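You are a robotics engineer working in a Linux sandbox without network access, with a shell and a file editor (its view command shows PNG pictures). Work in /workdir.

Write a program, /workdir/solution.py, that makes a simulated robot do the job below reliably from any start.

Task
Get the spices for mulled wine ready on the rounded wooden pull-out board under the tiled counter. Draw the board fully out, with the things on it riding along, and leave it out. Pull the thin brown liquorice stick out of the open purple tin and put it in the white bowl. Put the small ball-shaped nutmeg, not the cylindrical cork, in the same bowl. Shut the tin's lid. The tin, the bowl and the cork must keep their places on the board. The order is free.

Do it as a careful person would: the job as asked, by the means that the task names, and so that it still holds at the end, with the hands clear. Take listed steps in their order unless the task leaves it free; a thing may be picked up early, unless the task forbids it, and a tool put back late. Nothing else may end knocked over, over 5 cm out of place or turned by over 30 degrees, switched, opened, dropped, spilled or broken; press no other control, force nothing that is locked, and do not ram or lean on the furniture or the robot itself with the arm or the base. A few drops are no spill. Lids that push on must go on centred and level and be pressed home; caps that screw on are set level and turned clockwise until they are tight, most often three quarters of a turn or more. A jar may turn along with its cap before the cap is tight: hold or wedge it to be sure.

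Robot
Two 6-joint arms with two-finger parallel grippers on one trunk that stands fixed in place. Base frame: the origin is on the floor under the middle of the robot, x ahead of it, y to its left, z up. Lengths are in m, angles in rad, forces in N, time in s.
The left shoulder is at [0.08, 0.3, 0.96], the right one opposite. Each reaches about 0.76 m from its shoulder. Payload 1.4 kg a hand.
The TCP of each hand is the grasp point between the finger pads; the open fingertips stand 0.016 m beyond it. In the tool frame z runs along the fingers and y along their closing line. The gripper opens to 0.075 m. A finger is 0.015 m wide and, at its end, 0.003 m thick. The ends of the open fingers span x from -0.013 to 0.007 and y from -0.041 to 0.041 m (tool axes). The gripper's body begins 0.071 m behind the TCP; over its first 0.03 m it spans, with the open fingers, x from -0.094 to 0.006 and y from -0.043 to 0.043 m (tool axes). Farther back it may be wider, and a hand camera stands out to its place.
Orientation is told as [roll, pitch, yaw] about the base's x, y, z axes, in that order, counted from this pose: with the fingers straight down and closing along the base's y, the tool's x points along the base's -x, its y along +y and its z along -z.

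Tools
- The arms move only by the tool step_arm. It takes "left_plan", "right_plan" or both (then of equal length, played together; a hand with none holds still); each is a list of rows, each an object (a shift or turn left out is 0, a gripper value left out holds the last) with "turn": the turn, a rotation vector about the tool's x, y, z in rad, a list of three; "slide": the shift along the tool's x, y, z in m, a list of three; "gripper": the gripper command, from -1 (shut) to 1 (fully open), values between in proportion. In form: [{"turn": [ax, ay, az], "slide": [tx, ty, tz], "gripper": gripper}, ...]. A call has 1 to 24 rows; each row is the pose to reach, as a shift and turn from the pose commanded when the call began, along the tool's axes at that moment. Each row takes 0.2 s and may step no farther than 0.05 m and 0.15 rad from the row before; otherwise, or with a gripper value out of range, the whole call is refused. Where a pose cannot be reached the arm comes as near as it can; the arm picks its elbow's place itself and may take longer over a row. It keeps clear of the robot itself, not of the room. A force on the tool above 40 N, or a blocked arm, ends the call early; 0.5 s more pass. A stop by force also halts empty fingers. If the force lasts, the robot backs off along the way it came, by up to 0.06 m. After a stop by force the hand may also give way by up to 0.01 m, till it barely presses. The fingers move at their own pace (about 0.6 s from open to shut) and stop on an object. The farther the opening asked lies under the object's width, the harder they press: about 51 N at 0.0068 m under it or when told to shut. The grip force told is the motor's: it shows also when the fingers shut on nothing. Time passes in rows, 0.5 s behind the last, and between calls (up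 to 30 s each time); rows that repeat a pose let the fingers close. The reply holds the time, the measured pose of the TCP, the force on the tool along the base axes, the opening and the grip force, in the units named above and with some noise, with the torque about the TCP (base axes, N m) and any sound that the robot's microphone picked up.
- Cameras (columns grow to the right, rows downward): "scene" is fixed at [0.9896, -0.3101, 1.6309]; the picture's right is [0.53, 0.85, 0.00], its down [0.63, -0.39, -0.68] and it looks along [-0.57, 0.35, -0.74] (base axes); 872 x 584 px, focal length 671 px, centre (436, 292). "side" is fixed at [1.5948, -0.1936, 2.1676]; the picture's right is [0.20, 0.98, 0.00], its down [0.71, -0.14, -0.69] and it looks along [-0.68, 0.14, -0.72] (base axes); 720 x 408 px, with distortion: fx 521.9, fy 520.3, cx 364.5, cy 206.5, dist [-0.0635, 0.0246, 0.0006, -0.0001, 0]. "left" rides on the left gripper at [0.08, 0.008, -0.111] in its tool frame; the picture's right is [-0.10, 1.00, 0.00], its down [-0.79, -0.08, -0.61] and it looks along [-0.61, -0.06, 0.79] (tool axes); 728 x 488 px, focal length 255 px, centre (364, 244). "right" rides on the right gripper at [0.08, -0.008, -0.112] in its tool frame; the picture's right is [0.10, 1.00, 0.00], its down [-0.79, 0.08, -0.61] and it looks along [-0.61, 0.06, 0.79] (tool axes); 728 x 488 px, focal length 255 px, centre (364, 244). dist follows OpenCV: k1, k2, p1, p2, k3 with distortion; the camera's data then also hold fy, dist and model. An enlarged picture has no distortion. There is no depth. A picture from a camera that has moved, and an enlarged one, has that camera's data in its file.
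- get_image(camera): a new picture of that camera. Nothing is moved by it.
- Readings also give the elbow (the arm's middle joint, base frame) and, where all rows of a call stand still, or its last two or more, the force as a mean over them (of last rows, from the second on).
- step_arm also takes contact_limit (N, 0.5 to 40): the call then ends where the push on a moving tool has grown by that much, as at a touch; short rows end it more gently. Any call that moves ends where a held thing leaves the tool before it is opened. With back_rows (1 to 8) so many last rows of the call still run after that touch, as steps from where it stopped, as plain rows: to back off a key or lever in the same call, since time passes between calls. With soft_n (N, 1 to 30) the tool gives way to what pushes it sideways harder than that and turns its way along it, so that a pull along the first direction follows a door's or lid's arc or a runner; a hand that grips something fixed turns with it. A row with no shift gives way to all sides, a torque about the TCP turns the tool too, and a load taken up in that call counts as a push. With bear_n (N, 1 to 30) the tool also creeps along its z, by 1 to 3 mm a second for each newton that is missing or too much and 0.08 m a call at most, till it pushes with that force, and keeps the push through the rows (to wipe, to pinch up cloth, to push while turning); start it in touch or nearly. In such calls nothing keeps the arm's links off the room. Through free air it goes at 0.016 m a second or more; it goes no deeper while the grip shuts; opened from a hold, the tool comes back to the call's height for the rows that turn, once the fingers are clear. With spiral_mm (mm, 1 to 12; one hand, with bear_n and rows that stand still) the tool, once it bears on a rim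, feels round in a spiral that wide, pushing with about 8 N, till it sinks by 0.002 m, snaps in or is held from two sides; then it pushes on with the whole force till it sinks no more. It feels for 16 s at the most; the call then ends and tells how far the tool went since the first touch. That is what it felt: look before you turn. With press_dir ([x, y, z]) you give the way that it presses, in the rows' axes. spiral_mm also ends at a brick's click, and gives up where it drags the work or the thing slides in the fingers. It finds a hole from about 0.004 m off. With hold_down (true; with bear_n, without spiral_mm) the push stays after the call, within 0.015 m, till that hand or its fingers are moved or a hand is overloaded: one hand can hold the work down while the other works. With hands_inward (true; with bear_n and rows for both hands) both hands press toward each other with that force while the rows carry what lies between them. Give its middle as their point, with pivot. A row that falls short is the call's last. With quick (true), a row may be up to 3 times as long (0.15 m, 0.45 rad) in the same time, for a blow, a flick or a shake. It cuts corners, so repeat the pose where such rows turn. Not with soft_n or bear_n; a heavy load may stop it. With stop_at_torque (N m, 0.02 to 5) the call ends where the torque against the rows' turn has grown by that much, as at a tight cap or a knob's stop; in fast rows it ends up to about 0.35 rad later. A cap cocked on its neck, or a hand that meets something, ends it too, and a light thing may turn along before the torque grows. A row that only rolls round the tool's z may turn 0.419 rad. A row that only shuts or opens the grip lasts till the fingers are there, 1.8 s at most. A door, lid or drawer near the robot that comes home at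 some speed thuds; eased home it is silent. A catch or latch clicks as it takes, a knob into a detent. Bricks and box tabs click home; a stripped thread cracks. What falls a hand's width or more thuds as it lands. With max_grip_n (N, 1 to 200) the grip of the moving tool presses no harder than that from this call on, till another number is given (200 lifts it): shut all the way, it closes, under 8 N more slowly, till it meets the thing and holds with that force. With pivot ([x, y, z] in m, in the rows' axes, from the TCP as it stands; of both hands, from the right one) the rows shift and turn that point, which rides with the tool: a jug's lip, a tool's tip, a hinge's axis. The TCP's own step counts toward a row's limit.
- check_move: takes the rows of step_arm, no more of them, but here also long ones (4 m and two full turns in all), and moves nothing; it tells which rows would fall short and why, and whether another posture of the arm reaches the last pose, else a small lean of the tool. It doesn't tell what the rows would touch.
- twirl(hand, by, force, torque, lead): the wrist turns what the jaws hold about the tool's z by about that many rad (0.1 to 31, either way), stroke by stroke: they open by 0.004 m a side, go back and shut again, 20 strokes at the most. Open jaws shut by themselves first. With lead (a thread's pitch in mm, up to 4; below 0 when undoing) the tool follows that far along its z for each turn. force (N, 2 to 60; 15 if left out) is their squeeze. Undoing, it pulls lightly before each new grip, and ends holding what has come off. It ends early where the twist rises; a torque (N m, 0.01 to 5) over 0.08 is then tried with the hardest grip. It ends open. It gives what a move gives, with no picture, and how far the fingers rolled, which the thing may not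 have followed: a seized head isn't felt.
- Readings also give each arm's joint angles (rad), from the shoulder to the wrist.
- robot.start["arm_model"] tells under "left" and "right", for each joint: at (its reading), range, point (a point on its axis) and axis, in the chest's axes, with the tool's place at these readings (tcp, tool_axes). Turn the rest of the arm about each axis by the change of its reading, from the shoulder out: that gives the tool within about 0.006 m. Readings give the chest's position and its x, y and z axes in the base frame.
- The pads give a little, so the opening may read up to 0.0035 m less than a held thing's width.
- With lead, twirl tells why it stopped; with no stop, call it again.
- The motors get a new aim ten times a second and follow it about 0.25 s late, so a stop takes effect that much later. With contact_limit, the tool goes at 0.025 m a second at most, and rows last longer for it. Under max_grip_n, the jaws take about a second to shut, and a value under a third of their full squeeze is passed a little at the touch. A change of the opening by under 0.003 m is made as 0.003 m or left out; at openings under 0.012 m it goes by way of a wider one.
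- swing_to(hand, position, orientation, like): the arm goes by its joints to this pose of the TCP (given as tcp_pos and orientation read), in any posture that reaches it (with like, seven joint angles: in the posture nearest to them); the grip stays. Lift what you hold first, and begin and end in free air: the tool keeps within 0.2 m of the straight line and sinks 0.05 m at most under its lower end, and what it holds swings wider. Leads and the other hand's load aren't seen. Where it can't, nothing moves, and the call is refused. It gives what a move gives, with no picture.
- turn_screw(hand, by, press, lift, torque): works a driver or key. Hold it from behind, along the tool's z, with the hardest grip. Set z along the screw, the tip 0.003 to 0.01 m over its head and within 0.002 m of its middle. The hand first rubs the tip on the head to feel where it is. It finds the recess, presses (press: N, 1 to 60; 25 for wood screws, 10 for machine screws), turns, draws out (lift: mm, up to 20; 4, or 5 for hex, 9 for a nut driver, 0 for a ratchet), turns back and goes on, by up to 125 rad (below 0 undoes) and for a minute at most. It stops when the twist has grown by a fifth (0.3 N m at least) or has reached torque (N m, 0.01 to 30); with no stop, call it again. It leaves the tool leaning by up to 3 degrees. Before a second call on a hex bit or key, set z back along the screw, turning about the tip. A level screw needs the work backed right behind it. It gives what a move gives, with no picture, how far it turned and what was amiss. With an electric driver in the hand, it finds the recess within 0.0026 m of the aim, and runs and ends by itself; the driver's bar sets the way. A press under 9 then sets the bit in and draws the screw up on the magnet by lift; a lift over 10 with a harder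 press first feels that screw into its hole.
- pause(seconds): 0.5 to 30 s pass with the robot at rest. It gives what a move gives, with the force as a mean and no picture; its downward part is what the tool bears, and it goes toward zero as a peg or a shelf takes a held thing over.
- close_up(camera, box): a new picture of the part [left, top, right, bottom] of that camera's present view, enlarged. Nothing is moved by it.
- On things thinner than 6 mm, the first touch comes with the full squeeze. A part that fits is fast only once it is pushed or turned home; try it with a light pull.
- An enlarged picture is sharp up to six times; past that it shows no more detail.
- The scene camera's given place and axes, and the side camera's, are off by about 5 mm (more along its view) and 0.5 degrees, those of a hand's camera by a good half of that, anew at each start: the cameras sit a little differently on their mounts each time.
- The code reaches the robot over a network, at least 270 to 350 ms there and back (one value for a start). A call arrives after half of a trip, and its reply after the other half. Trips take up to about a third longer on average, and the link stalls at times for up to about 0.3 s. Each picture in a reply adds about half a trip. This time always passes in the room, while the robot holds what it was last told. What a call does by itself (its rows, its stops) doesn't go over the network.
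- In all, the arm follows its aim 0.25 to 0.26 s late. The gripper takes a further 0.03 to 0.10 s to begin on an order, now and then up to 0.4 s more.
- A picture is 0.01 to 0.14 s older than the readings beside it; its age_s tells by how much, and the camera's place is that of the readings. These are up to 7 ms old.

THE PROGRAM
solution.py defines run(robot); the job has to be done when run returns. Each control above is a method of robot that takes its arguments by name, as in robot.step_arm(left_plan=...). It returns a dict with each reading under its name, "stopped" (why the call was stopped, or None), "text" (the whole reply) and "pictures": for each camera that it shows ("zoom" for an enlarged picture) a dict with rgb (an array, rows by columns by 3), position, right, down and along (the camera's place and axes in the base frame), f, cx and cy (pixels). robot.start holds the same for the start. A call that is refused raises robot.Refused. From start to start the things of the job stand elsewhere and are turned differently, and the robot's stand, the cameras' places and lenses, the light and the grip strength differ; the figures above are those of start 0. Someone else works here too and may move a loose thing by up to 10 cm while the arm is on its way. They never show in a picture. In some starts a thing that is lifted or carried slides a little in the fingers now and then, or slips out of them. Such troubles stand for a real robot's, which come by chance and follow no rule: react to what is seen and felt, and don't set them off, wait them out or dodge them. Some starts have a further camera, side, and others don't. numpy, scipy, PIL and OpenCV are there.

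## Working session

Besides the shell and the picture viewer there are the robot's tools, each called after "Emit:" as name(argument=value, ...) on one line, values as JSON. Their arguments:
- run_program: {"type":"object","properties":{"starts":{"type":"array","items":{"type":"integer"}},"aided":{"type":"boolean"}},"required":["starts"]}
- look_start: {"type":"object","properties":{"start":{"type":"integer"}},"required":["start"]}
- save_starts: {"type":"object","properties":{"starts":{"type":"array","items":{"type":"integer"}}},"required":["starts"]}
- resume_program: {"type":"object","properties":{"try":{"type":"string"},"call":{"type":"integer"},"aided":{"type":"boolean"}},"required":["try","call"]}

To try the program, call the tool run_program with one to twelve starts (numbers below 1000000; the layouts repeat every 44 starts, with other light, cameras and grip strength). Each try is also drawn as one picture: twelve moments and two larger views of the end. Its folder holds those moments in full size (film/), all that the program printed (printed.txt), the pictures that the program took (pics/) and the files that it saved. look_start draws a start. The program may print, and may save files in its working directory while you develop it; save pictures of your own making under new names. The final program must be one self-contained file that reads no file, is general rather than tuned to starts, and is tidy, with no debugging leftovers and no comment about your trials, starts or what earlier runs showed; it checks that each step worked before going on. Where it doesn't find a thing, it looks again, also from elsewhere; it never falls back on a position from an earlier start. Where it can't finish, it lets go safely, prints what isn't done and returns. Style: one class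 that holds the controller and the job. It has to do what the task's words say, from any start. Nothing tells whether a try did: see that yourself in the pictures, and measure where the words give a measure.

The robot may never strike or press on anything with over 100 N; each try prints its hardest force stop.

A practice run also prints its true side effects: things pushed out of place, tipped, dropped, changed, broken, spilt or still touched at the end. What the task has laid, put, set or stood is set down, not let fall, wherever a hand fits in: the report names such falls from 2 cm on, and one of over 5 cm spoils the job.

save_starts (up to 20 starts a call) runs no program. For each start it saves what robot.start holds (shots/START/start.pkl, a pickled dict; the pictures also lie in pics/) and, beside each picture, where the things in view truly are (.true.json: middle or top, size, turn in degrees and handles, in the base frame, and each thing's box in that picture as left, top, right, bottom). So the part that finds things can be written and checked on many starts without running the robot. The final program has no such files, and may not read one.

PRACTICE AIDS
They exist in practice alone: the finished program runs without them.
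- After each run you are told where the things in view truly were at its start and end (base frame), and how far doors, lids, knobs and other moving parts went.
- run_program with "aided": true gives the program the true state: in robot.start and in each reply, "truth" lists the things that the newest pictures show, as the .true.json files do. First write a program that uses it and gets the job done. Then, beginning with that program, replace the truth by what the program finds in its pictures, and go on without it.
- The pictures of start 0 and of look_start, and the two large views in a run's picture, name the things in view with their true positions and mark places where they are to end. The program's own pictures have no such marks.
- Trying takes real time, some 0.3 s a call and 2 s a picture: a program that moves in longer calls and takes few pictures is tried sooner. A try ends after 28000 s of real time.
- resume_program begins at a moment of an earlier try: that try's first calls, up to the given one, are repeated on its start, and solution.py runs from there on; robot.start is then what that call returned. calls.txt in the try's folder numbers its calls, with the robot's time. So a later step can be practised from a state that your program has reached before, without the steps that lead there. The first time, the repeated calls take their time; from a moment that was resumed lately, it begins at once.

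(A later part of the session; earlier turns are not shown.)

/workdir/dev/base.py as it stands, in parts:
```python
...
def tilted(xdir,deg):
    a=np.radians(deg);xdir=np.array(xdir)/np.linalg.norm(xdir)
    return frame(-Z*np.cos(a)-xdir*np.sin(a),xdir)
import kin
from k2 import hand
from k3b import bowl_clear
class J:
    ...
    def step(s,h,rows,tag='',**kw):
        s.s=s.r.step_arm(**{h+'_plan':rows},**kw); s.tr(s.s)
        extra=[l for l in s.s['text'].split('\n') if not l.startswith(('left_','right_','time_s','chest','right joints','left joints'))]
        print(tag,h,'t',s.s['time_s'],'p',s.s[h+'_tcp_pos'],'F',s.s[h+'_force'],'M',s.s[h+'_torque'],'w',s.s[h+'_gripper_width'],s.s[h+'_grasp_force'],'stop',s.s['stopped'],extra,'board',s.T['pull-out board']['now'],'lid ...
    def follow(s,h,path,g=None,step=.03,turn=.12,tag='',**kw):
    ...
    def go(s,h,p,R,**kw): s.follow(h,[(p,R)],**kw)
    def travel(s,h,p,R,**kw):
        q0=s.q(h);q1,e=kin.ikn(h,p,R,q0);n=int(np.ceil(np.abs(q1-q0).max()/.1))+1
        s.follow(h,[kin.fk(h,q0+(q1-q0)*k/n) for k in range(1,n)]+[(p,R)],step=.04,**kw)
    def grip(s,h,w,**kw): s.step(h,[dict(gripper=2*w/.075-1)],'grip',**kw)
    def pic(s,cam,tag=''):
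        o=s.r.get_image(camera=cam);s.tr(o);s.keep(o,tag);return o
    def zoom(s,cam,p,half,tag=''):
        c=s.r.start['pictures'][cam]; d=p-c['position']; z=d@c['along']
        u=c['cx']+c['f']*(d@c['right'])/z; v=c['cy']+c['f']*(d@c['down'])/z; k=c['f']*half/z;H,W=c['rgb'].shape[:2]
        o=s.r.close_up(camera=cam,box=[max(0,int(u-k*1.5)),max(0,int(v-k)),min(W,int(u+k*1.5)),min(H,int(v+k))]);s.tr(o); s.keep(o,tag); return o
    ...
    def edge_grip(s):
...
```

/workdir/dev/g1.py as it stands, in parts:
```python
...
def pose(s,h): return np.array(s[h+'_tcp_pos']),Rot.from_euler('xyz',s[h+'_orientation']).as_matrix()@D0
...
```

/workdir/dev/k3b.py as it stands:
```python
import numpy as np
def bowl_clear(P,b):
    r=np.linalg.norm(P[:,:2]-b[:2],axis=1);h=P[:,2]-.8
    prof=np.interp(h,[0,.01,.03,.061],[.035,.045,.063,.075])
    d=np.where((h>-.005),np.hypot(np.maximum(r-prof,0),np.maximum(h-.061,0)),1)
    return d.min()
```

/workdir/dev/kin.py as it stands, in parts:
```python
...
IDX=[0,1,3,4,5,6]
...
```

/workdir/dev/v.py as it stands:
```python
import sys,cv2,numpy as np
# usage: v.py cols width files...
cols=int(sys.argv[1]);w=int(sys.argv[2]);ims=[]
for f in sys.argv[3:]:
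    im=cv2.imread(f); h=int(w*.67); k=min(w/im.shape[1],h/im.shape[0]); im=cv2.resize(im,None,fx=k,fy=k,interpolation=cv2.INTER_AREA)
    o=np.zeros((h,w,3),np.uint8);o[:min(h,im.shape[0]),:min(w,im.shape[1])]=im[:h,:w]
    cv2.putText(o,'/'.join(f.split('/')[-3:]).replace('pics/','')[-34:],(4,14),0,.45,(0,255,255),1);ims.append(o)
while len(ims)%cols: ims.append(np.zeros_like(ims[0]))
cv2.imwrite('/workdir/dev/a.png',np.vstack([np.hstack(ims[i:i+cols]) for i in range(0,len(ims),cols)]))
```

View /workdir/dev/a.png

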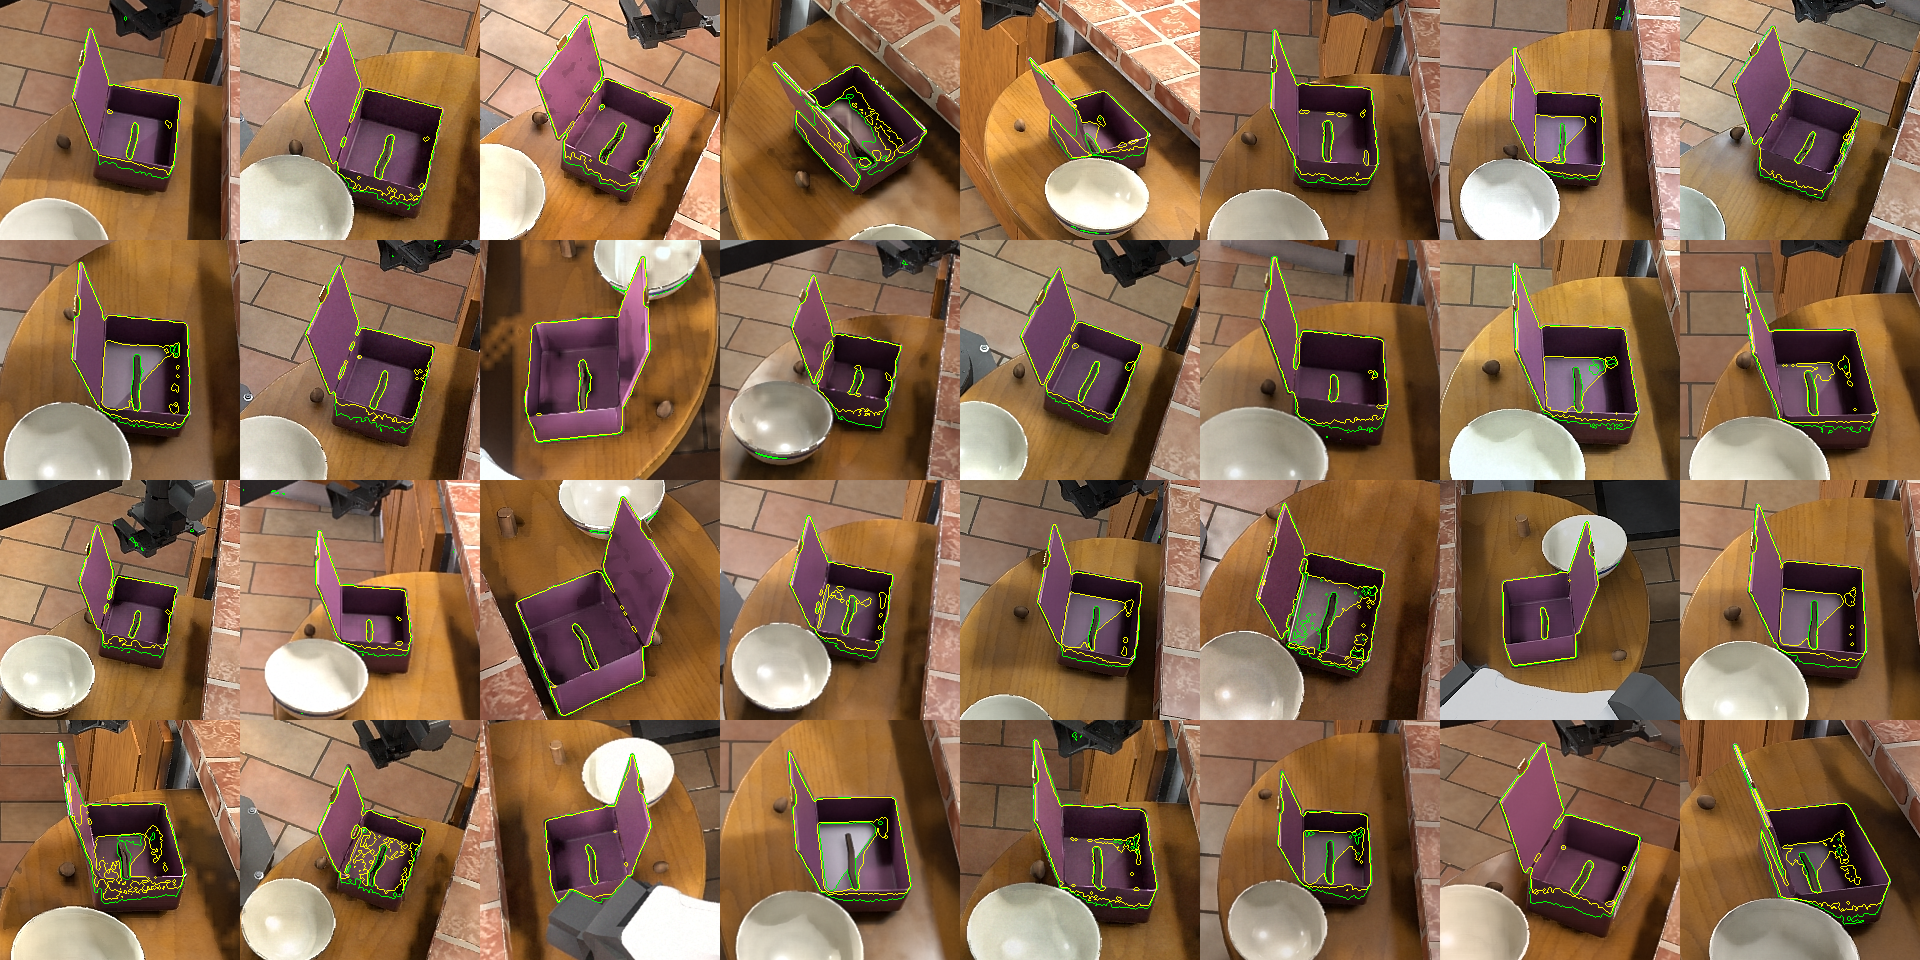

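```bash
cd /workdir/dev; cat > fit.py <<'E'
import numpy as np,cv2
from scipy.spatial.transform import Rotation as Rot
from scipy.ndimage import map_coordinates
def rv(v): return Rot.from_rotvec(v).as_matrix()
def project(c,P):
    d=np.asarray(P)-c['position'];z=np.maximum(d@c['along'],1e-3)
    return np.stack([c['cx']+c['f']*(d@c['right'])/z,c['cy']+c['f']*(d@c['down'])/z],-1)-.5*c.get('half',0)
def magenta(rgb):
    f=np.log(cv2.GaussianBlur(rgb.astype(np.float32),(0,0),.8)+12)
    a,b=f[...,0]-f[...,1],f[...,2]-f[...,1]
    return np.clip(np.minimum(a+b,2*a+.1),-.1,.6)
PAR=dict(hu=.055,hv=.07,h=.064,r=.006,lu0=.0,lu1=.112,lv=.071,t0=-.002,t1=.005)
def tin_parts(ang,P=PAR):
    def ring(u0,u1,hv,r):
        return [(cu+r*np.cos(a),cv+r*np.sin(a)) for k,(cu,cv) in enumerate([(u1-r,hv-r),(u0+r,hv-r),(u0+r,r-hv),(u1-r,r-hv)]) for a in (k+np.array([0,.5,1]))*np.pi/2]
    box=np.array([(u,v,z) for u,v in ring(-P['hu'],P['hu'],P['hv'],P['r']) for z in (0,P['h'])])
    l=np.array([(u,v,z) for u,v in ring(P['lu0'],P['lu1'],P['lv'],P['r']) for z in (P['t0'],P['t1'])])
    c,s=np.cos(ang),np.sin(ang)
    lid=np.stack([.056-l[:,0]*c+l[:,2]*s,l[:,1],.066+l[:,0]*s+l[:,2]*c],1)
    return [box,lid]
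def outline(c,parts,gap):
    """samples of the silhouette: (part, i, j, t)"""
    px=[project(c,p).astype(np.float32) for p in parts];hulls=[cv2.convexHull(p,returnPoints=False)[:,0] for p in px];out=[];off=np.cumsum([0]+[len(p) for p in parts])
    for k,h in enumerate(hulls):
        for i,j in zip(h,np.roll(h,-1)):
            L=np.linalg.norm(px[k][j]-px[k][i]);n=min(int(L/gap+.5),80)
            for t in (np.arange(n)+.5)/max(n,1):
                q=project(c,parts[k][i]*(1-t)+parts[k][j]*t)
                if all(cv2.pointPolygonTest(px[m][hulls[m]],(float(q[0]),float(q[1])),True)<-2 for m in range(len(parts)) if m!=k):
                    e=(px[k][j]-px[k][i])/L;out.append((off[k]+i,off[k]+j,t,e[1],-e[0]))
    return np.array(out)
def fit(c,F,shape,x0,sig,hidden=None,radii=(24,16,10,6,4,2.5,2,2),gap=5,dbg=None):
    x=np.array(x0,float);sig=np.array(sig,float);H,W=F.shape
    for rad in radii:
        o=outline(c,shape(x),gap);i,j,t,n=o[:,0].astype(int),o[:,1].astype(int),o[:,2:3],o[:,3:]
        def at(x):
            P=np.vstack(shape(x));return project(c,P[i]*(1-t)+P[j]*t)
        q=at(x);ok=(q>3).all(1)&(q[:,0]<W-4)&(q[:,1]<H-4)
        if hidden is not None: ok&=hidden[np.clip(q[:,1],0,H-1).astype(int),np.clip(q[:,0],0,W-1).astype(int)]==0
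        w=max(2,int(rad/3));d=np.arange(-int(2*rad)-w,int(2*rad)+w+1)
        S=q[:,None]+d[None,:,None]*n[:,None];pr=map_coordinates(F,[S[...,1],S[...,0]],order=1,mode='nearest')
        cs=np.cumsum(pr,1);st=((cs[:,w-1:-w-1]-cs[:,:-2*w]+pr[:,:-2*w])-(cs[:,2*w:]-cs[:,w:-w]))/w;d=d[w:-w]
        if hidden is not None:
            st=st*(map_coordinates(hidden,[S[:,w:-w,1],S[:,w:-w,0]],order=0,mode='nearest')==0)
        g=np.maximum(st,0)**3*np.exp(-.5*(d/rad)**2);pk=g.argmax(1)
        g=g*(np.abs(d[None]-d[pk][:,None])<=w);r=(g*d).sum(1)/(g.sum(1)+1e-9);wt=np.clip(st[np.arange(len(pk)),pk]/.3,0,1)**2*ok
        J=np.stack([((at(x+np.eye(len(x))[k]*1e-4)-q)*n).sum(1)/1e-4 for k in range(len(x))],1)
        dx=np.zeros(len(x));s=rad/2
        for _ in range(6):
            e=r-J@dx;ww=wt/(1+(e/s)**2)**2/s**2/4
            dx=np.linalg.solve((J.T*ww)@J+np.diag(sig**-2),(J.T*ww)@r-(x-x0)/sig**2)
        x+=dx
    e=r-J@dx;good=(np.abs(e)<2)&(wt>.3)
    if dbg is not None: dbg.update(q=at(x),good=good,ok=ok,e=e,wt=wt)
    return x,good.sum()/max(ok.sum(),1)
def draw(c,dbg):
    im=c['rgb'][:,:,::-1].copy()
    for q,g,o in zip(dbg['q'],dbg['good'],dbg['ok']):
        if o:cv2.circle(im,(int(round(q[0])),int(round(q[1]))),1,(0,255,0) if g else (0,0,255),-1)
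    return im
def place(parts,x,y,yaw,z=.8):
    R=rv([0,0,yaw]);return [p@R.T+[x,y,z] for p in parts]
def gripper_mask(c,p,R,w):
    m=np.zeros(c['rgb'].shape[:2],np.uint8)
    blocks=[[(x,s*y,z) for z,xm,t in ((.016,-.012,.005),(-.03,-.031,.014),(-.07,-.092,.026)) for x in (xm,.009) for y in (w/2-.003,w/2+t)] for s in (1,-1)]
    blocks.append([(x,y,z) for x in(-.094,.009) for y in(-.05,.05) for z in(-.062,-.13)])
    for b in blocks: cv2.fillConvexPoly(m,cv2.convexHull(project(c,np.array(b)@R.T+p).astype(np.int32)),1)
    return cv2.dilate(m,np.ones((9,9),np.uint8))
E
cat > p2.py <<'E'
from g1 import *
from fit import *
import sys,time
E=[];ims=[]
for run in sorted(glob.glob('../runs/005_*')):
  for f in sorted(glob.glob(run+'/o*.pkl')):
    o=pickle.load(open(f,'rb'));cam=list(o['pictures'])[0]
    if cam not in('left','right'):continue
    c=o['pictures'][cam];p,R=pose(o['last'],cam);t=o['T']['sweet tin']['centre']
    parts=place(tin_parts(np.radians(110)),t[0],t[1],np.radians(-135))
    def shape(x): return [(P-p-x[:3])@rv(x[3:])+p for P in parts]
    d={};t0=time.time();x,sc=fit(c,magenta(c['rgb']),shape,np.zeros(6),[.01]*3+[.07]*3,gripper_mask(c,p,R,o['last'][cam+'_gripper_width']),dbg=d)
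    print(f[8:],cam,o['tag'],'dp mm',(x[:3]*1000).round(1),'rot base',np.degrees(x[3:]).round(1),'tool',np.degrees(R.T@x[3:]).round(1),'sc %.2f'%sc,np.array(o['last'][cam+'_joint angles'])[IDX].round(2))
    ims.append(cv2.resize(draw(c,d),None,fx=.85,fy=.85))
sel=[ims[i] for i in (0,2,4,6,7,9,13,15,25)]
cv2.imwrite('a.png',np.vstack([np.hstack(sel[i:i+3]) for i in (0,3,6)]))
E
python3 p2.py
```

```text
005_start0/o000.pkl right pre dp mm [-6.7 -0.8  5.1] rot base [ 1.2 -4.7  0.4] tool [-3.  -0.  -3.7] sc 0.56 [ 0.11  1.18  1.92 -1.33  0.55  1.4 ]
005_start0/o002.pkl right in dp mm [-6.3 -0.4  2.8] rot base [ 2.1 -5.1  0.5] tool [-4.   0.1 -3.8] sc 0.73 [ 0.2   1.27  1.64 -1.17  0.64  1.44]
005_start0/o005.pkl right out dp mm [-8.6  3.   3.2] rot base [ 1.8 -5.1 -0.2] tool [-3.9 -0.5 -3.7] sc 0.76 [-0.07  1.11  2.24 -1.42  0.42  1.32]
005_start0/o007.pkl right back dp mm [-11.3 -15.2  10.2] rot base [-2.2 -3.3  1.9] tool [ 0.6  1.3 -4.1] sc 0.69 [-0.22  1.07  2.38 -1.33  0.28  1.11]
005_start0/o008.pkl left hover dp mm [-2.8 -4.7  5.5] rot base [-1.1 -2.5  0.3] tool [-0.8 -2.5  0.5] sc 1.00 [ 0.38 -0.08  2.09  0.4   1.29 -0.29]
005_start0/o009.pkl left hover dp mm [-1.2 -4.3  3. ] rot base [-2.  -1.9 -0.1] tool [ 0.  -2.8  0. ] sc 0.97 [ 0.48  0.22  1.69  0.71  1.42 -0.29]
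005_start0/o010.pkl left hover dp mm [-1.3 -4.4  3.2] rot base [-1.9 -1.9 -0.3] tool [ 0.2 -2.7  0.2] sc 0.94 [ 0.48  0.34  1.69  0.61  1.42 -0.26]
005_start0/o011.pkl left hover dp mm [-3.3 -6.1  5.3] rot base [-1.  -2.3 -0.3] tool [-0.5 -2.3  0.9] sc 0.93 [ 0.44  0.13  2.1   0.17  1.33 -0.26]
005_start0/o012.pkl left hover dp mm [-0.7 -2.6  0.1] rot base [-2.7 -1.3 -0.3] tool [ 1.  -2.8 -0.1] sc 0.98 [ 0.47  0.3   1.62  0.87  1.46 -0.29]
005_start22/o000.pkl right pre dp mm [ 1.9 -6.3  3.4] rot base [-0.6  1.   0.7] tool [1.1 0.7 0.5] sc 0.78 [-0.09  1.17  1.93 -1.28  0.44  1.35]
005_start22/o002.pkl right in dp mm [-2.  -3.9  0.5] rot base [ 0.1  1.3 -1.7] tool [ 0.6 -1.6  1.3] sc 0.81 [ 0.01  1.25  1.67 -1.17  0.54  1.4 ]
005_start22/o005.pkl right out dp mm [-1.2 -3.8  2.2] rot base [-0.3  1.4 -0.8] tool [ 0.9 -0.6  1.1] sc 0.96 [-0.29  1.02  2.12 -0.92  0.26  0.97]
005_start22/o007.pkl right back dp mm [-4.3 -5.   4.9] rot base [-1.   1.8 -1.1] tool [ 1.7 -1.   1.3] sc 0.91 [-0.45  0.93  2.15 -0.28  0.18  0.39]
005_start22/o008.pkl left hover dp mm [-6.8  1.8  2.1] rot base [-2.1  0.6  2.2] tool [-0.2 -1.1 -2.9] sc 1.00 [ 0.64  0.46  1.44  0.46  1.48 -0.09]
005_start22/o009.pkl left hover dp mm [ 0.4  0.2 13.6] rot base [-4.4 -0.7  2.2] tool [ 1.1 -3.6 -3.1] sc 0.89 [ 0.66  1.03  0.41  1.17  1.49 -0.12]
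005_start22/o010.pkl left hover dp mm [-2.   1.1  2.5] rot base [-2.5  1.   1.9] tool [ 1.1 -1.1 -3. ] sc 0.93 [ 0.66  1.12  0.3   1.17  1.5  -0.12]
005_start22/o011.pkl left hover dp mm [-11.2   5.4  -6.6] rot base [-1.2  1.6  1.8] tool [ 0.2  0.4 -2.6] sc 0.86 [ 0.66  0.69  1.33  0.36  1.49 -0.1 ]
005_start22/o012.pkl left hover dp mm [ 2.2 -0.9 13. ] rot base [-4.3 -0.4  1.8] tool [ 1.8 -3.4 -2.7] sc 0.97 [ 0.66  1.12  0.3   1.31  1.51 -0.11]
005_start4/o000.pkl right pre dp mm [-6.8 -8.   2. ] rot base [-2.1 -1.7  2.3] tool [ 0.8  1.7 -3. ] sc 0.98 [ 0.04  1.09  1.93 -1.13  0.68  1.31]
005_start4/o002.pkl right in dp mm [-9.7 -2.1 -2. ] rot base [-1.1 -1.7  0.1] tool [-0.  -0.3 -2. ] sc 0.81 [ 0.14  1.2   1.65 -0.98  0.76  1.36]
005_start4/o005.pkl right out dp mm [-6.2  1.3  4. ] rot base [-1.5 -1.7  1.7] tool [ 0.3  1.1 -2.6] sc 0.99 [-0.19  0.98  2.27 -1.16  0.48  1.15]
005_start4/o007.pkl right back dp mm [-5.2 -4.7  4.1] rot base [-1.5 -2.5  2.1] tool [-0.1  1.4 -3.3] sc 0.79 [-0.43  0.91  2.37 -0.8   0.28  0.7 ]
005_start4/o008.pkl left hover dp mm [  0.6  15.1 -17.4] rot base [2.9 4.3 1.2] tool [-0.2  5.1 -1.5] sc 0.92 [ 0.52  0.43  1.49  0.46  1.39 -0.18]
005_start4/o009.pkl left hover dp mm [-2.9 -1.2 -3.4] rot base [ 0.3  2.2 -2.4] tool [2.4 1.8 1.3] sc 0.09 [ 0.56  0.96  0.52  1.13  1.44 -0.2 ]
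005_start4/o010.pkl left hover dp mm [-12.8  11.6  -0.9] rot base [ 2.8  2.5 -1.3] tool [0.4 3.8 1.3] sc 0.20 [ 0.57  1.07  0.52  1.07  1.47 -0.2 ]
005_start4/o011.pkl left hover dp mm [ 2.  -2.1  5.4] rot base [-1.   0.6 -0.4] tool [ 1.1 -0.3 -0.6] sc 0.07 [ 0.54  0.66  1.36  0.37  1.41 -0.18]
005_start4/o012.pkl left hover dp mm [-3.8 -1.7 -2.5] rot base [ 0.   1.9 -1.7] tool [2.  1.4 1. ] sc 0.07 [ 0.56  1.07  0.3   1.34  1.47 -0.21]
```

View /workdir/dev/a.png

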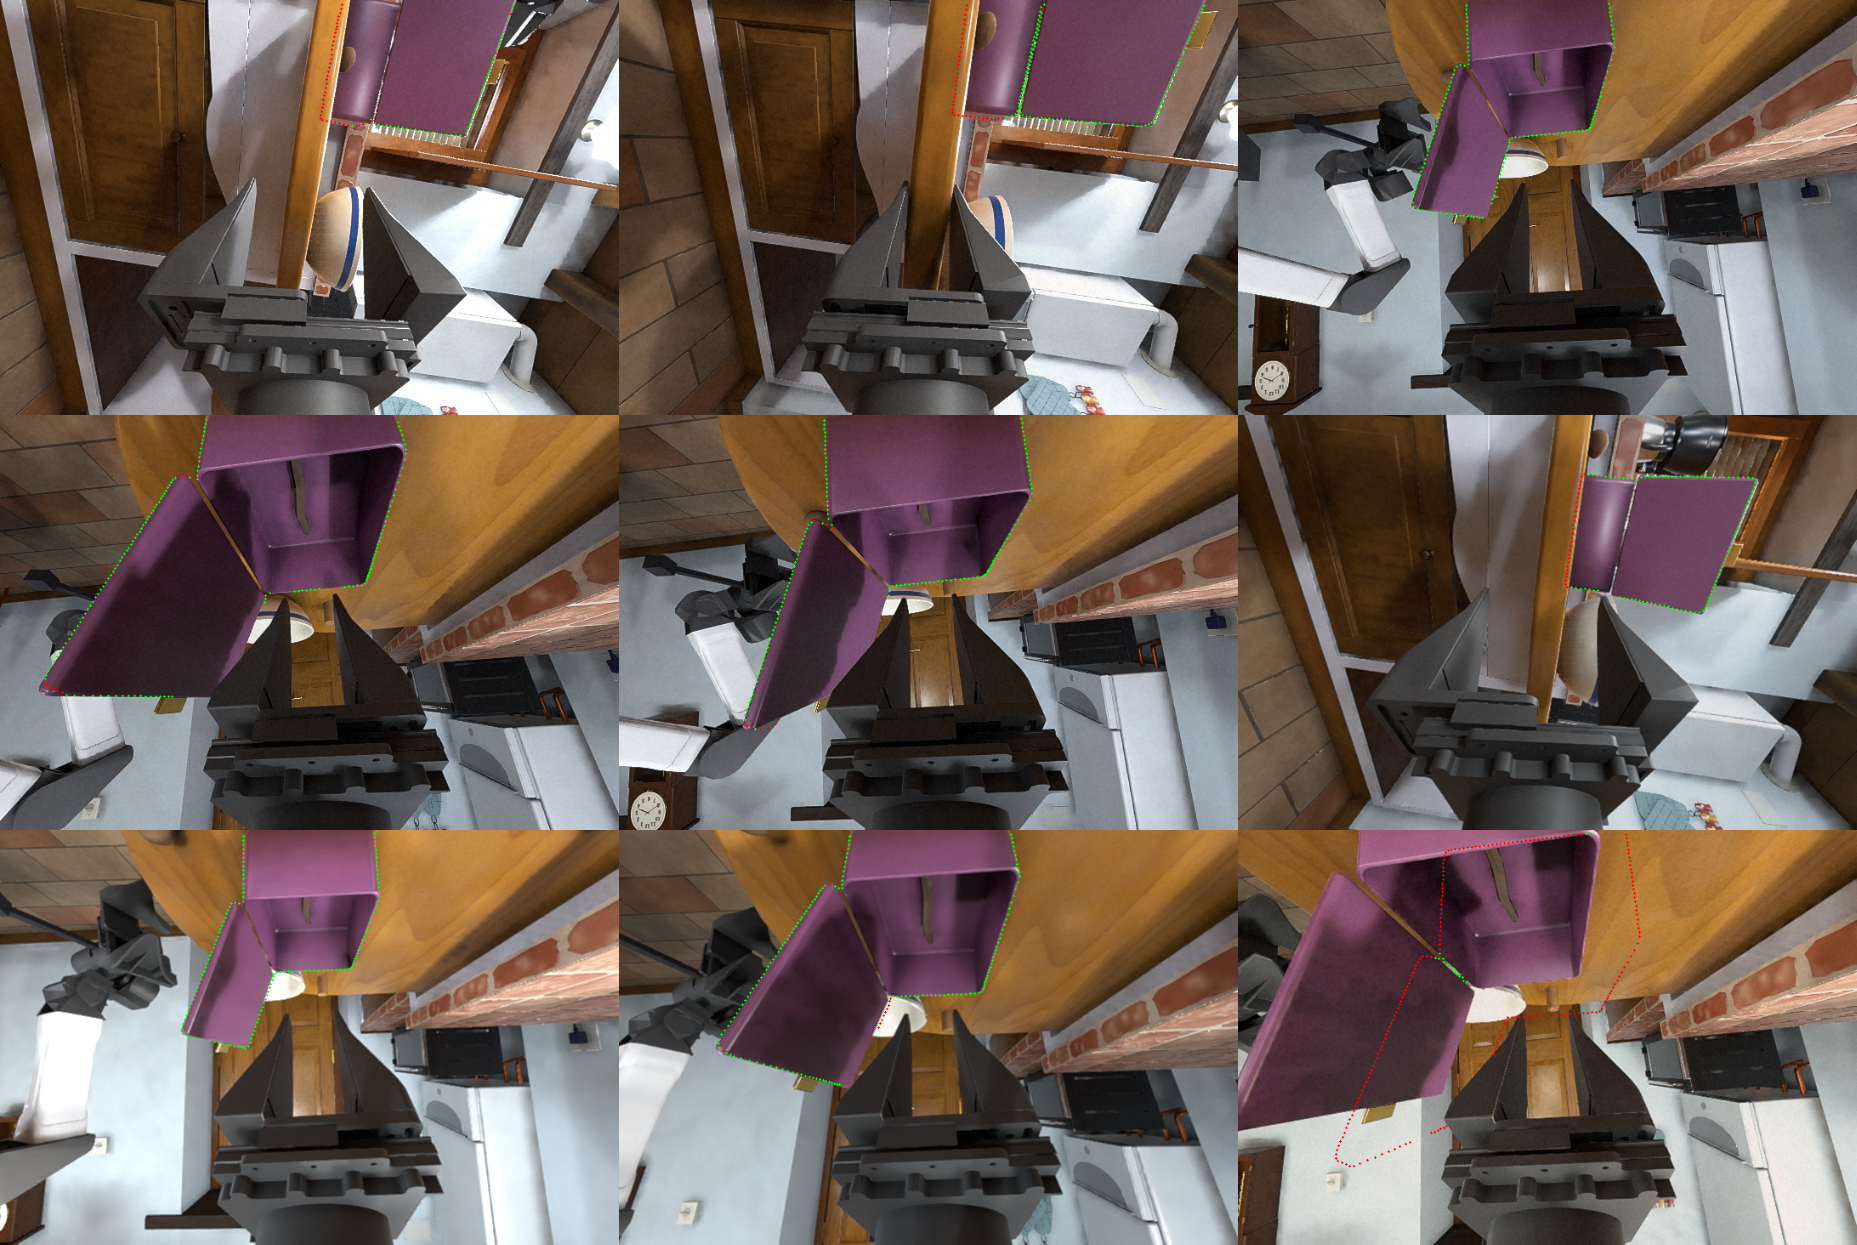

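```bash
cd /workdir/dev; cat >> fit.py <<'E'
def coarse(c,mask,shape,x0,steps,hidden=None,k=4):
    m=cv2.resize(mask.astype(np.float32),None,fx=1/k,fy=1/k,interpolation=cv2.INTER_AREA)
    see=np.ones_like(m) if hidden is None else 1-cv2.resize(hidden.astype(np.float32),m.shape[::-1],interpolation=cv2.INTER_AREA)
    m*=see
    def score(x):
        im=np.zeros(m.shape,np.uint8)
        for P in shape(x): cv2.fillConvexPoly(im,cv2.convexHull(np.clip(project(c,P)/k*16-6,-1e5,1e5).astype(np.int32)),1,shift=4)
        i=(im*m).sum();return i/((im*see).sum()+m.sum()-i+1)-.002*(((x-x0)/np.where(steps>0,steps,1))**2).sum()
    x=np.array(x0,float);steps=np.array(steps,float);best=score(x)
    for sc in (1,.5,.25,.12):
        for _ in range(12):
            tr=[x+s*sc*d for d in np.diag(steps)[steps>0] for s in (1,-1)];v=[score(t) for t in tr]
            if max(v)<=best:break
            best=max(v);x=tr[int(np.argmax(v))]
    return x,best
def purple(rgb):
    f=cv2.GaussianBlur(rgb.astype(np.float32),(0,0),1.2);r,g,b=f[...,0],f[...,1],f[...,2]
    return np.minimum(r-g,2*(b-g)+6)/(f.max(-1)+15)>.1
def hand_fit(c,p,R,w,t,ang,x0=np.zeros(6),P=PAR,dbg=None,co=True):
    parts=place(tin_parts(ang,P),t[0],t[1],np.radians(-135))
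    def shape(x): return [(Q-p-x[:3])@rv(x[3:])+p for Q in parts]
    hid=gripper_mask(c,p,R,w);x=x0
    if co:x,iou=coarse(c,purple(c['rgb']),shape,x0,np.array([.015]*3+[.06]*3),hid)
    return fit(c,magenta(c['rgb']),shape,x,[.01]*3+[.07]*3,hid,dbg=dbg,radii=(12,8,6,4,2.5,2,2) if co else (3,2))
E
cat > p2.py <<'E'
from g1 import *
from fit import *
import sys,time
for run in sorted(glob.glob('../runs/005_start4')):
  for f in sorted(glob.glob(run+'/o*.pkl')):
    o=pickle.load(open(f,'rb'));cam=list(o['pictures'])[0]
    if cam not in('left','right'):continue
    c=o['pictures'][cam];p,R=pose(o['last'],cam);t=o['T']['sweet tin']['centre']
    d={};t0=time.time();x,sc=hand_fit(c,p,R,o['last'][cam+'_gripper_width'],t,np.radians(110),dbg=d)
    print(f[8:],cam,o['tag'],'dp mm',(x[:3]*1000).round(1),'rot base',np.degrees(x[3:]).round(1),'sc %.2f'%sc,'%.2fs'%(time.time()-t0))
E
python3 p2.py
python3 - <<'E'
import re
s=open('/workdir/dev/base.py').read()
s=s.replace("import kin\n","import kin,fit\n_f=open('log.txt','w')\ndef print(*a): _f.write(' '.join(str(x) for x in a)+'\\n');_f.flush()\n")
s=s.replace("'stop',s.s['stopped'],extra,","[e[:110] for e in extra if not e.startswith('stops so')],")
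s+='''
    def fix(s,h,ang=110,tag='fix'):
        o=s.pic(h,tag);p,R=s.pose(h);x0=getattr(s,'x'+h,np.zeros(6))
        x,sc=fit.hand_fit(o['pictures'][h],p,R,s.s[h+'_gripper_width'],s.c('sweet tin'),np.radians(ang),x0)
        print('fix',h,(x[:3]*1000).round(1),np.degrees(x[3:]).round(1),round(sc,2))
        if sc>.5:setattr(s,'x'+h,x)
    def rd(s,h,p,R):
        x=getattr(s,'x'+h,np.zeros(6));return p-x[:3],rv(x[3:]).T@R
    def pull(s):
        h='right';p,R,e=s.edge_grip()
        s.travel(h,p+.07*e,R); s.go(h,p+.07*e,R)
        s.go(h,p,R,step=.01,contact_limit=10)
        s.grip(h,0)
        p0,R0=s.pose(h);s.go(h,p0+.135*U,R0,step=.012)
        for k in range(6):
            p0,R0=s.pose(h);s.go(h,p0+.012*U,R0,step=.006)
            if s.s['stopped'] or (s.pose(h)[0]-p0)@U<.006:break
        p0,R0=s.pose(h);s.go(h,p0-.008*U,R0)
        s.grip(h,.075)
        p0,R0=s.pose(h);s.go(h,p0+.06*e,R0)
'''
open('/workdir/dev/base.py','w').write(s)
E
cat > ../solution.py <<'E'
import sys; sys.path.insert(0,'/workdir/dev')
from base import *
def run(robot):
    j=J(robot)
    j.zoom('scene',j.c('sweet tin')+[-.02,-.02,.04],.12,'tin')
    j.pull()
    j.travel('right',np.array([.3,-.33,.95]),tilted([-1,0,0],35))
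    j.zoom('scene',j.c('sweet tin')+[-.02,-.02,.04],.12,'tin')
    h='left';t=j.c('sweet tin');st=j.c('liquorice root')
    r=np.hypot(t[0]-.06,t[1]-.3);tv=np.interp(r,[.45,.673],[15,47]);print('r',r,tv)
    R=tilted(-V,tv);g=np.r_[st[:2],.804+.016*np.cos(np.radians(tv))+.001]
    j.go(h,g+[0,0,.13]-.07*V,R,g=-.2);j.fix(h)
    j.go(h,*j.rd(h,g+[0,0,.08]-.03*V,R));j.fix(h)
    j.go(h,*j.rd(h,g+[0,0,.03]-.005*V,R),step=.015);j.fix(h)
    j.go(h,*j.rd(h,g+[0,0,.015],R),step=.01);j.fix(h)
    j.go(h,*j.rd(h,g,R),step=.005);j.fix(h);j.zoom('scene',t,.12)
    j.grip(h,0,max_grip_n=20);j.pic(h)
    p,R=j.pose(h);j.go(h,p+[0,0,.09]-.03*V,R,step=.015);j.pic(h);print(j.T['liquorice root'])
    j.go(h,p+[0,0,.1]-.15*V,R,step=.02);j.pic(h);print(j.T['liquorice root'])
    h='right';piv=np.array(j.T['sweet tin lid']['pivot']);R=tilted(U,55)
    def at(a,off): 
        a=np.radians(a);return piv+.085*(-U*np.cos(a)+Z*np.sin(a))+off*(U*np.sin(a)+Z*np.cos(a))-.016*R[:,2]
    j.travel(h,at(110,.08),R,g=-1);j.fix(h)
    j.go(h,*j.rd(h,at(110,.03),R));j.fix(h)
    for a in list(range(110,0,-10))+[0,-4,-8]:
        j.go(h,*j.rd(h,at(a,.008),R),step=.008)
        if a in(60,20):j.zoom('scene',t,.12)
    p,R=j.pose(h);j.go(h,p+[0,0,.05]+.06*U,R);j.fix(h,0);j.zoom('scene',t,.12,'shut')
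E
```

```text
005_start4/o000.pkl right pre dp mm [-11.1  -5.4   1.4] rot base [-1.9 -1.4  1. ] sc 0.99 0.09s
005_start4/o002.pkl right in dp mm [-10.7  -1.8  -1.9] rot base [-1.1 -1.5 -0.2] sc 0.81 0.13s
005_start4/o005.pkl right out dp mm [-8.   2.4  4.1] rot base [-1.5 -1.5  1.1] sc 0.99 0.08s
005_start4/o007.pkl right back dp mm [-16.8   1.2   5.7] rot base [-1.6 -1.3 -0.5] sc 0.98 0.07s
005_start4/o008.pkl left hover dp mm [  3.7  18.7 -20. ] rot base [ 1.6  4.6 -1.2] sc 0.90 0.08s
005_start4/o009.pkl left hover dp mm [-13.6  24.5 -39.8] rot base [ 6.3  9.2 -0.4] sc 0.96 0.08s
005_start4/o010.pkl left hover dp mm [-10.5  26.6 -26.8] rot base [ 2.1  6.8 -1.2] sc 0.89 0.09s
005_start4/o011.pkl left hover dp mm [36.  -5.2 32.1] rot base [-1.3 -1.  -0.7] sc 0.86 0.11s
005_start4/o012.pkl left hover dp mm [-17.8  34.  -37.2] rot base [ 2.6  8.6 -2.1] sc 0.92 0.08s
```

Emit:
run_program(starts=[0,31], aided=true)

```text
start 0: the program ran to its end; ended at 80 s after 57 calls; force stops 0; side effects: liquorice is still touched; picture: runs/006_start0/film.png
truly, at the start (base frame, m): pull-out board middle [0.799, 0.215, 0.786], slid to 0.05 (shut 0.0, open 0.2); liquorice root middle [0.552, 0.176, 0.809], turned -45.0 degrees; soup bowl middle [0.656, -0.044, 0.83], turned -140.0 degrees; nutmeg middle [0.492, 0.091, 0.809], turned -161.0 degrees; sweet tin lid middle [0.501, 0.125, 0.918], turned to 110.0 degrees (shut 0.0, open 110.0); sweet tin middle [0.556, 0.18, 0.832], turned 135.0 degrees
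truly, at the end (base frame, m): pull-out board middle [0.693, 0.109, 0.786], slid to 0.2 (shut 0.0, open 0.2); liquorice root middle [0.342, 0.177, 0.913], turned -45.0 degrees; soup bowl middle [0.55, -0.15, 0.83], turned -140.0 degrees; nutmeg middle [0.385, -0.015, 0.809], turned -161.0 degrees; sweet tin lid middle [0.448, 0.076, 0.868], turned to -0.0 degrees (shut 0.0, open 110.0); sweet tin middle [0.448, 0.075, 0.832], turned 135.0 degrees; cork middle [0.641, -0.089, 0.821], turned -45.0 degrees
truly, parts that move: pull-out board slides from 0 (shut) to 200 (open) mm: 50 at the start, 50 to 200 on the way, 200 at the end; sweet tin lid turns from 0 (shut) to 110 (open) degrees: 110 at the start, -0 to 110 on the way, -0 at the end

start 31: the program ran to its end; ended at 86 s after 57 calls; force stops 0; side effects: liquorice is still touched; picture: runs/006_start31/film.png
truly, at the start (base frame, m): pull-out board middle [0.905, 0.179, 0.786], slid to 0.05 (shut 0.0, open 0.2); liquorice root middle [0.741, 0.058, 0.809], turned -45.0 degrees; soup bowl middle [0.78, -0.101, 0.83], turned -45.0 degrees; nutmeg middle [0.564, 0.101, 0.809], turned -149.0 degrees; sweet tin lid middle [0.69, 0.007, 0.918], turned to 110.0 degrees (shut 0.0, open 110.0); sweet tin middle [0.745, 0.062, 0.832], turned 135.0 degrees
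truly, at the end (base frame, m): pull-out board middle [0.799, 0.073, 0.786], slid to 0.2 (shut 0.0, open 0.2); liquorice root middle [0.525, 0.058, 0.911], turned -46.0 degrees; soup bowl middle [0.674, -0.207, 0.83], turned -45.0 degrees; nutmeg middle [0.458, -0.005, 0.809], turned -149.0 degrees; sweet tin lid middle [0.639, -0.044, 0.868], turned to -0.0 degrees (shut 0.0, open 110.0); sweet tin middle [0.639, -0.045, 0.832], turned 135.0 degrees; cork middle [0.829, -0.207, 0.821], turned -45.0 degrees
truly, parts that move: pull-out board slides from 0 (shut) to 200 (open) mm: 50 at the start, 50 to 200 on the way, 200 at the end; sweet tin lid turns from 0 (shut) to 110 (open) degrees: 110 at the start, -0 to 110 on the way, -0 at the end
```

```bash
cd /workdir; grep -v '^    err' runs/006_start0/log.txt | sed -n '7,80p' | sed 's/ M \[[^]]*\]//; s/board 0.2 //' | cut -c1-140; grep -E '^fix|^r |grip' runs/006_start31/log.txt | cut -c1-110; cd runs;  python3 ../dev/v.py 3 620 $(ls 006_start0/pics/*_zoom.png | sed -n '1p;3p;4p;6p') $(ls 006_start31/pics/*_zoom.png | sed -n '1p;3p;6p') $(ls 006_start0/pics/*_left.png | sed -n '7p') $(ls 006_start31/pics/*_left.png | sed -n '9p')
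```

```text
 right t 16.6 p [0.4551, -0.1281, 0.7783] F [6.3, 6.1, -0.1] w 0.0294 51.4 [] board 0.1712 lid 110.0 tin [0.47, 0.094, 0.832]
 right t 18.0 p [0.4469, -0.1361, 0.7784] F [6.8, 6.9, -2.9] w 0.0294 50.8 [] board 0.1822 lid 110.0 tin [0.462, 0.086, 0.832]
 right t 19.4 p [0.4385, -0.1448, 0.7782] F [6.2, 7.1, 0.1] w 0.0296 50.7 [] board 0.1943 lid 110.0 tin [0.454, 0.078, 0.832]
 right t 20.9 p [0.4324, -0.149, 0.7779] F [10.1, 10.9, -0.8] w 0.0296 50.6 [] lid 110.0 tin [0.45, 0.073, 0.832]
 right t 22.4 p [0.432, -0.1501, 0.778] F [18.0, 19.3, -4.9] w 0.0296 50.9 [] lid 110.0 tin [0.45, 0.073, 0.832]
 right t 23.4 p [0.4323, -0.1495, 0.7778] F [12.0, 12.3, 0.1] w 0.0296 50.5 [] lid 110.0 tin [0.45, 0.073, 0.832]
grip right t 25.5 p [0.4345, -0.1479, 0.7783] F [-0.7, 1.0, 0.6] w 0.075 0.1 ["right hand out of reach, approached as far as the arm can: ro
 right t 26.9 p [0.3755, -0.2037, 0.7738] F [1.7, 2.4, -2.9] w 0.075 0.0 [] lid 110.0 tin [0.45, 0.073, 0.832]
 right t 31.8 p [0.3378, -0.3165, 0.9354] F [0.8, -1.9, -1.7] w 0.075 0.1 [] lid 110.0 tin [0.45, 0.073, 0.832]
 right t 33.0 p [0.2981, -0.3314, 0.9485] F [-0.5, -0.2, -2.9] w 0.075 0.0 [] lid 110.0 tin [0.45, 0.073, 0.832]
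r 0.45125270082294244 15.179759759345998
 left t 35.7 p [0.3944, 0.1216, 0.9463] F [-2.1, 1.3, -2.2] w 0.0296 0.2 [] lid 110.0 tin [0.45, 0.073, 0.832]
fix left [-1.2 -2.6 -0.2] [-2.7 -1.3 -0.5] 0.97
 left t 37.8 p [0.4245, 0.0936, 0.9062] F [-7.7, 3.5, -1.4] w 0.0296 0.1 [] lid 110.0 tin [0.45, 0.073, 0.832]
fix left [-1.  -3.7 -1.5] [-2.7 -1.3 -0.2] 0.86
 left t 40.0 p [0.4446, 0.0779, 0.8522] F [-5.6, 2.9, -0.1] w 0.0296 0.1 [] lid 110.0 tin [0.45, 0.073, 0.832]
fix left [-1.4 -5.2 -1.8] [-1.  -1.8  0. ] 0.69
 left t 41.9 p [0.452, 0.0722, 0.8422] F [3.8, -2.6, 0.4] w 0.0296 0.1 [] lid 110.0 tin [0.45, 0.073, 0.832]
fix left [-1.9 -6.8 -0.9] [-1.8 -1.8 -0.3] 0.6
 left t 44.3 p [0.4474, 0.0747, 0.8222] F [0.1, -0.1, 1.2] w 0.0296 0.1 [] lid 110.0 tin [0.45, 0.073, 0.832]
fix left [-2.  -6.4 -1.8] [-1.2 -1.8 -0.2] 0.69
grip left t 47.4 p [0.4472, 0.0756, 0.8194] F [-0.5, 0.4, 0.6] w 0.0092 20.8 [] lid 110.0 tin [0.45, 0.073, 0.832]
 left t 50.1 p [0.4236, 0.0977, 0.8972] F [-2.2, 0.6, -2.9] w 0.0092 20.0 [] lid 110.0 tin [0.448, 0.075, 0.832]
{'name': 'liquorice root', 'centre': [0.423, 0.092, 0.885], 'size': [0.085, 0.01, 0.01], 'yaw': -45.0, 'tilt': 1, 'foot_top_z': [0.879, 0.89
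 left t 52.6 p [0.343, 0.1807, 0.9242] F [6.3, -1.7, 1.0] w 0.0092 20.2 [] lid 110.0 tin [0.448, 0.075, 0.832]
{'name': 'liquorice root', 'centre': [0.343, 0.176, 0.913], 'size': [0.085, 0.01, 0.01], 'yaw': -45.0, 'tilt': 1, 'foot_top_z': [0.907, 0.91
 right t 56.3 p [0.3225, -0.0469, 0.9312] F [-0.5, -1.3, 0.6] w 0.0 39.2 [] lid 110.0 tin [0.448, 0.075, 0.832]
fix right [-6.8  1.3  8.7] [ 1.1 -1.3  0.5] 0.97
 right t 58.1 p [0.3629, -0.0164, 0.9337] F [-5.2, -4.8, -3.1] w 0.0 39.3 [] lid 110.0 tin [0.448, 0.075, 0.832]
fix right [-7.   2.7  7.4] [ 1.1 -1.3  0.7] 0.96
 right t 60.2 p [0.3814, -0.0023, 0.9445] F [-3.8, -2.4, -1.5] w 0.0 38.7 [] lid 106.5 tin [0.448, 0.075, 0.832]
 right t 61.4 p [0.3903, 0.0073, 0.9506] F [-4.9, -3.9, -2.5] w 0.0 39.2 [] lid 97.6 tin [0.448, 0.075, 0.832]
 right t 62.7 p [0.4003, 0.0188, 0.9533] F [-3.3, -4.4, -1.9] w 0.0 39.4 [] lid 88.0 tin [0.448, 0.075, 0.832]
 right t 63.9 p [0.4105, 0.0294, 0.9535] F [-4.9, -5.0, -0.7] w 0.0 38.9 [] lid 79.0 tin [0.448, 0.075, 0.832]
 right t 65.2 p [0.4206, 0.039, 0.9513] F [-5.8, -5.6, -2.0] w 0.0 38.6 [] lid 70.1 tin [0.448, 0.075, 0.832]
 right t 66.4 p [0.43, 0.0483, 0.9438] F [-3.1, -3.9, -0.1] w 0.0 38.8 [] lid 60.6 tin [0.448, 0.075, 0.832]
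 right t 68.2 p [0.4394, 0.0574, 0.9373] F [-4.0, -4.2, -0.4] w 0.0 39.1 [] lid 50.8 tin [0.448, 0.075, 0.832]
 right t 69.4 p [0.4487, 0.0667, 0.9287] F [-4.0, -3.4, -0.5] w 0.0 39.3 [] lid 39.6 tin [0.448, 0.075, 0.832]
 right t 70.6 p [0.4552, 0.0741, 0.9182] F [-2.2, -2.9, 1.4] w 0.0 38.8 [] lid 29.4 tin [0.448, 0.075, 0.832]
 right t 71.8 p [0.461, 0.0778, 0.9049] F [-3.2, -3.3, 2.5] w 0.0 38.8 [] lid 18.7 tin [0.448, 0.075, 0.832]
 right t 73.5 p [0.4638, 0.083, 0.8901] F [-3.2, -4.0, 0.9] w 0.0 39.2 [] lid 7.2 tin [0.448, 0.075, 0.832]
 right t 74.8 p [0.469, 0.0876, 0.8826] F [-1.5, -1.4, 2.0] w 0.0 39.2 [] lid 1.6 tin [0.448, 0.075, 0.832]
 right t 76.0 p [0.4699, 0.0887, 0.8785] F [-2.7, -2.6, 3.5] w 0.0 39.4 ['heard: thud'] lid -0.0 tin [0.448, 0.075, 0.832]
 right t 77.3 p [0.4724, 0.0895, 0.8778] F [-3.2, -2.7, 4.9] w 0.0 39.4 [] lid -0.0 tin [0.448, 0.075, 0.832]
 right t 78.7 p [0.4237, 0.0428, 0.9016] F [5.8, 5.6, -0.9] w 0.0 39.5 [] lid -0.0 tin [0.448, 0.075, 0.832]
fix right [-7.5  2.   4.2] [ 1.2 -2.3 -0. ] 0.96
edge grip (np.float64(0.04623846188942468), 0, 5, 10)
grip right t 13.4 p [0.6518, -0.1186, 0.787] F [7.3, 0.8, 0.7] M [0.25, 0.05, 0.18] w 0.0281 49.8 [] board 0.0
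grip right t 25.1 p [0.5456, -0.2276, 0.7847] F [1.6, 0.6, -1.2] M [0.03, -0.01, -0.07] w 0.075 0.0 ["right ha
r 0.673992581561548 47.0
fix left [-0.6  8.9 -1.3] [ 0.1  0.2 -0.6] 0.91
fix left [ 0.1  4.8 -1.1] [ 1.1 -0.1 -0. ] 0.87
fix left [ 0.2  6.1 -3.7] [2.9 0.6 0.6] 0.97
fix left [-0.4  5.3 -5. ] [2.6 0.7 0.3] 0.92
fix left [-0.8  4.3 -4.4] [2.5 0.7 0.1] 0.92
grip left t 49.6 p [0.6376, -0.0564, 0.8283] F [-2.5, 0.5, 0.7] M [0.04, 0.04, 0.01] w 0.009 24.5 [] board 0.2
fix right [-4.  -3.1  5.4] [-1.5 -0.3  0.4] 1.0
fix right [-2.3 -3.6  4.5] [-1.8 -0.2  0.7] 0.99
fix right [-2.7 -2.   0.1] [-1.2 -0.5  1.2] 0.96
```

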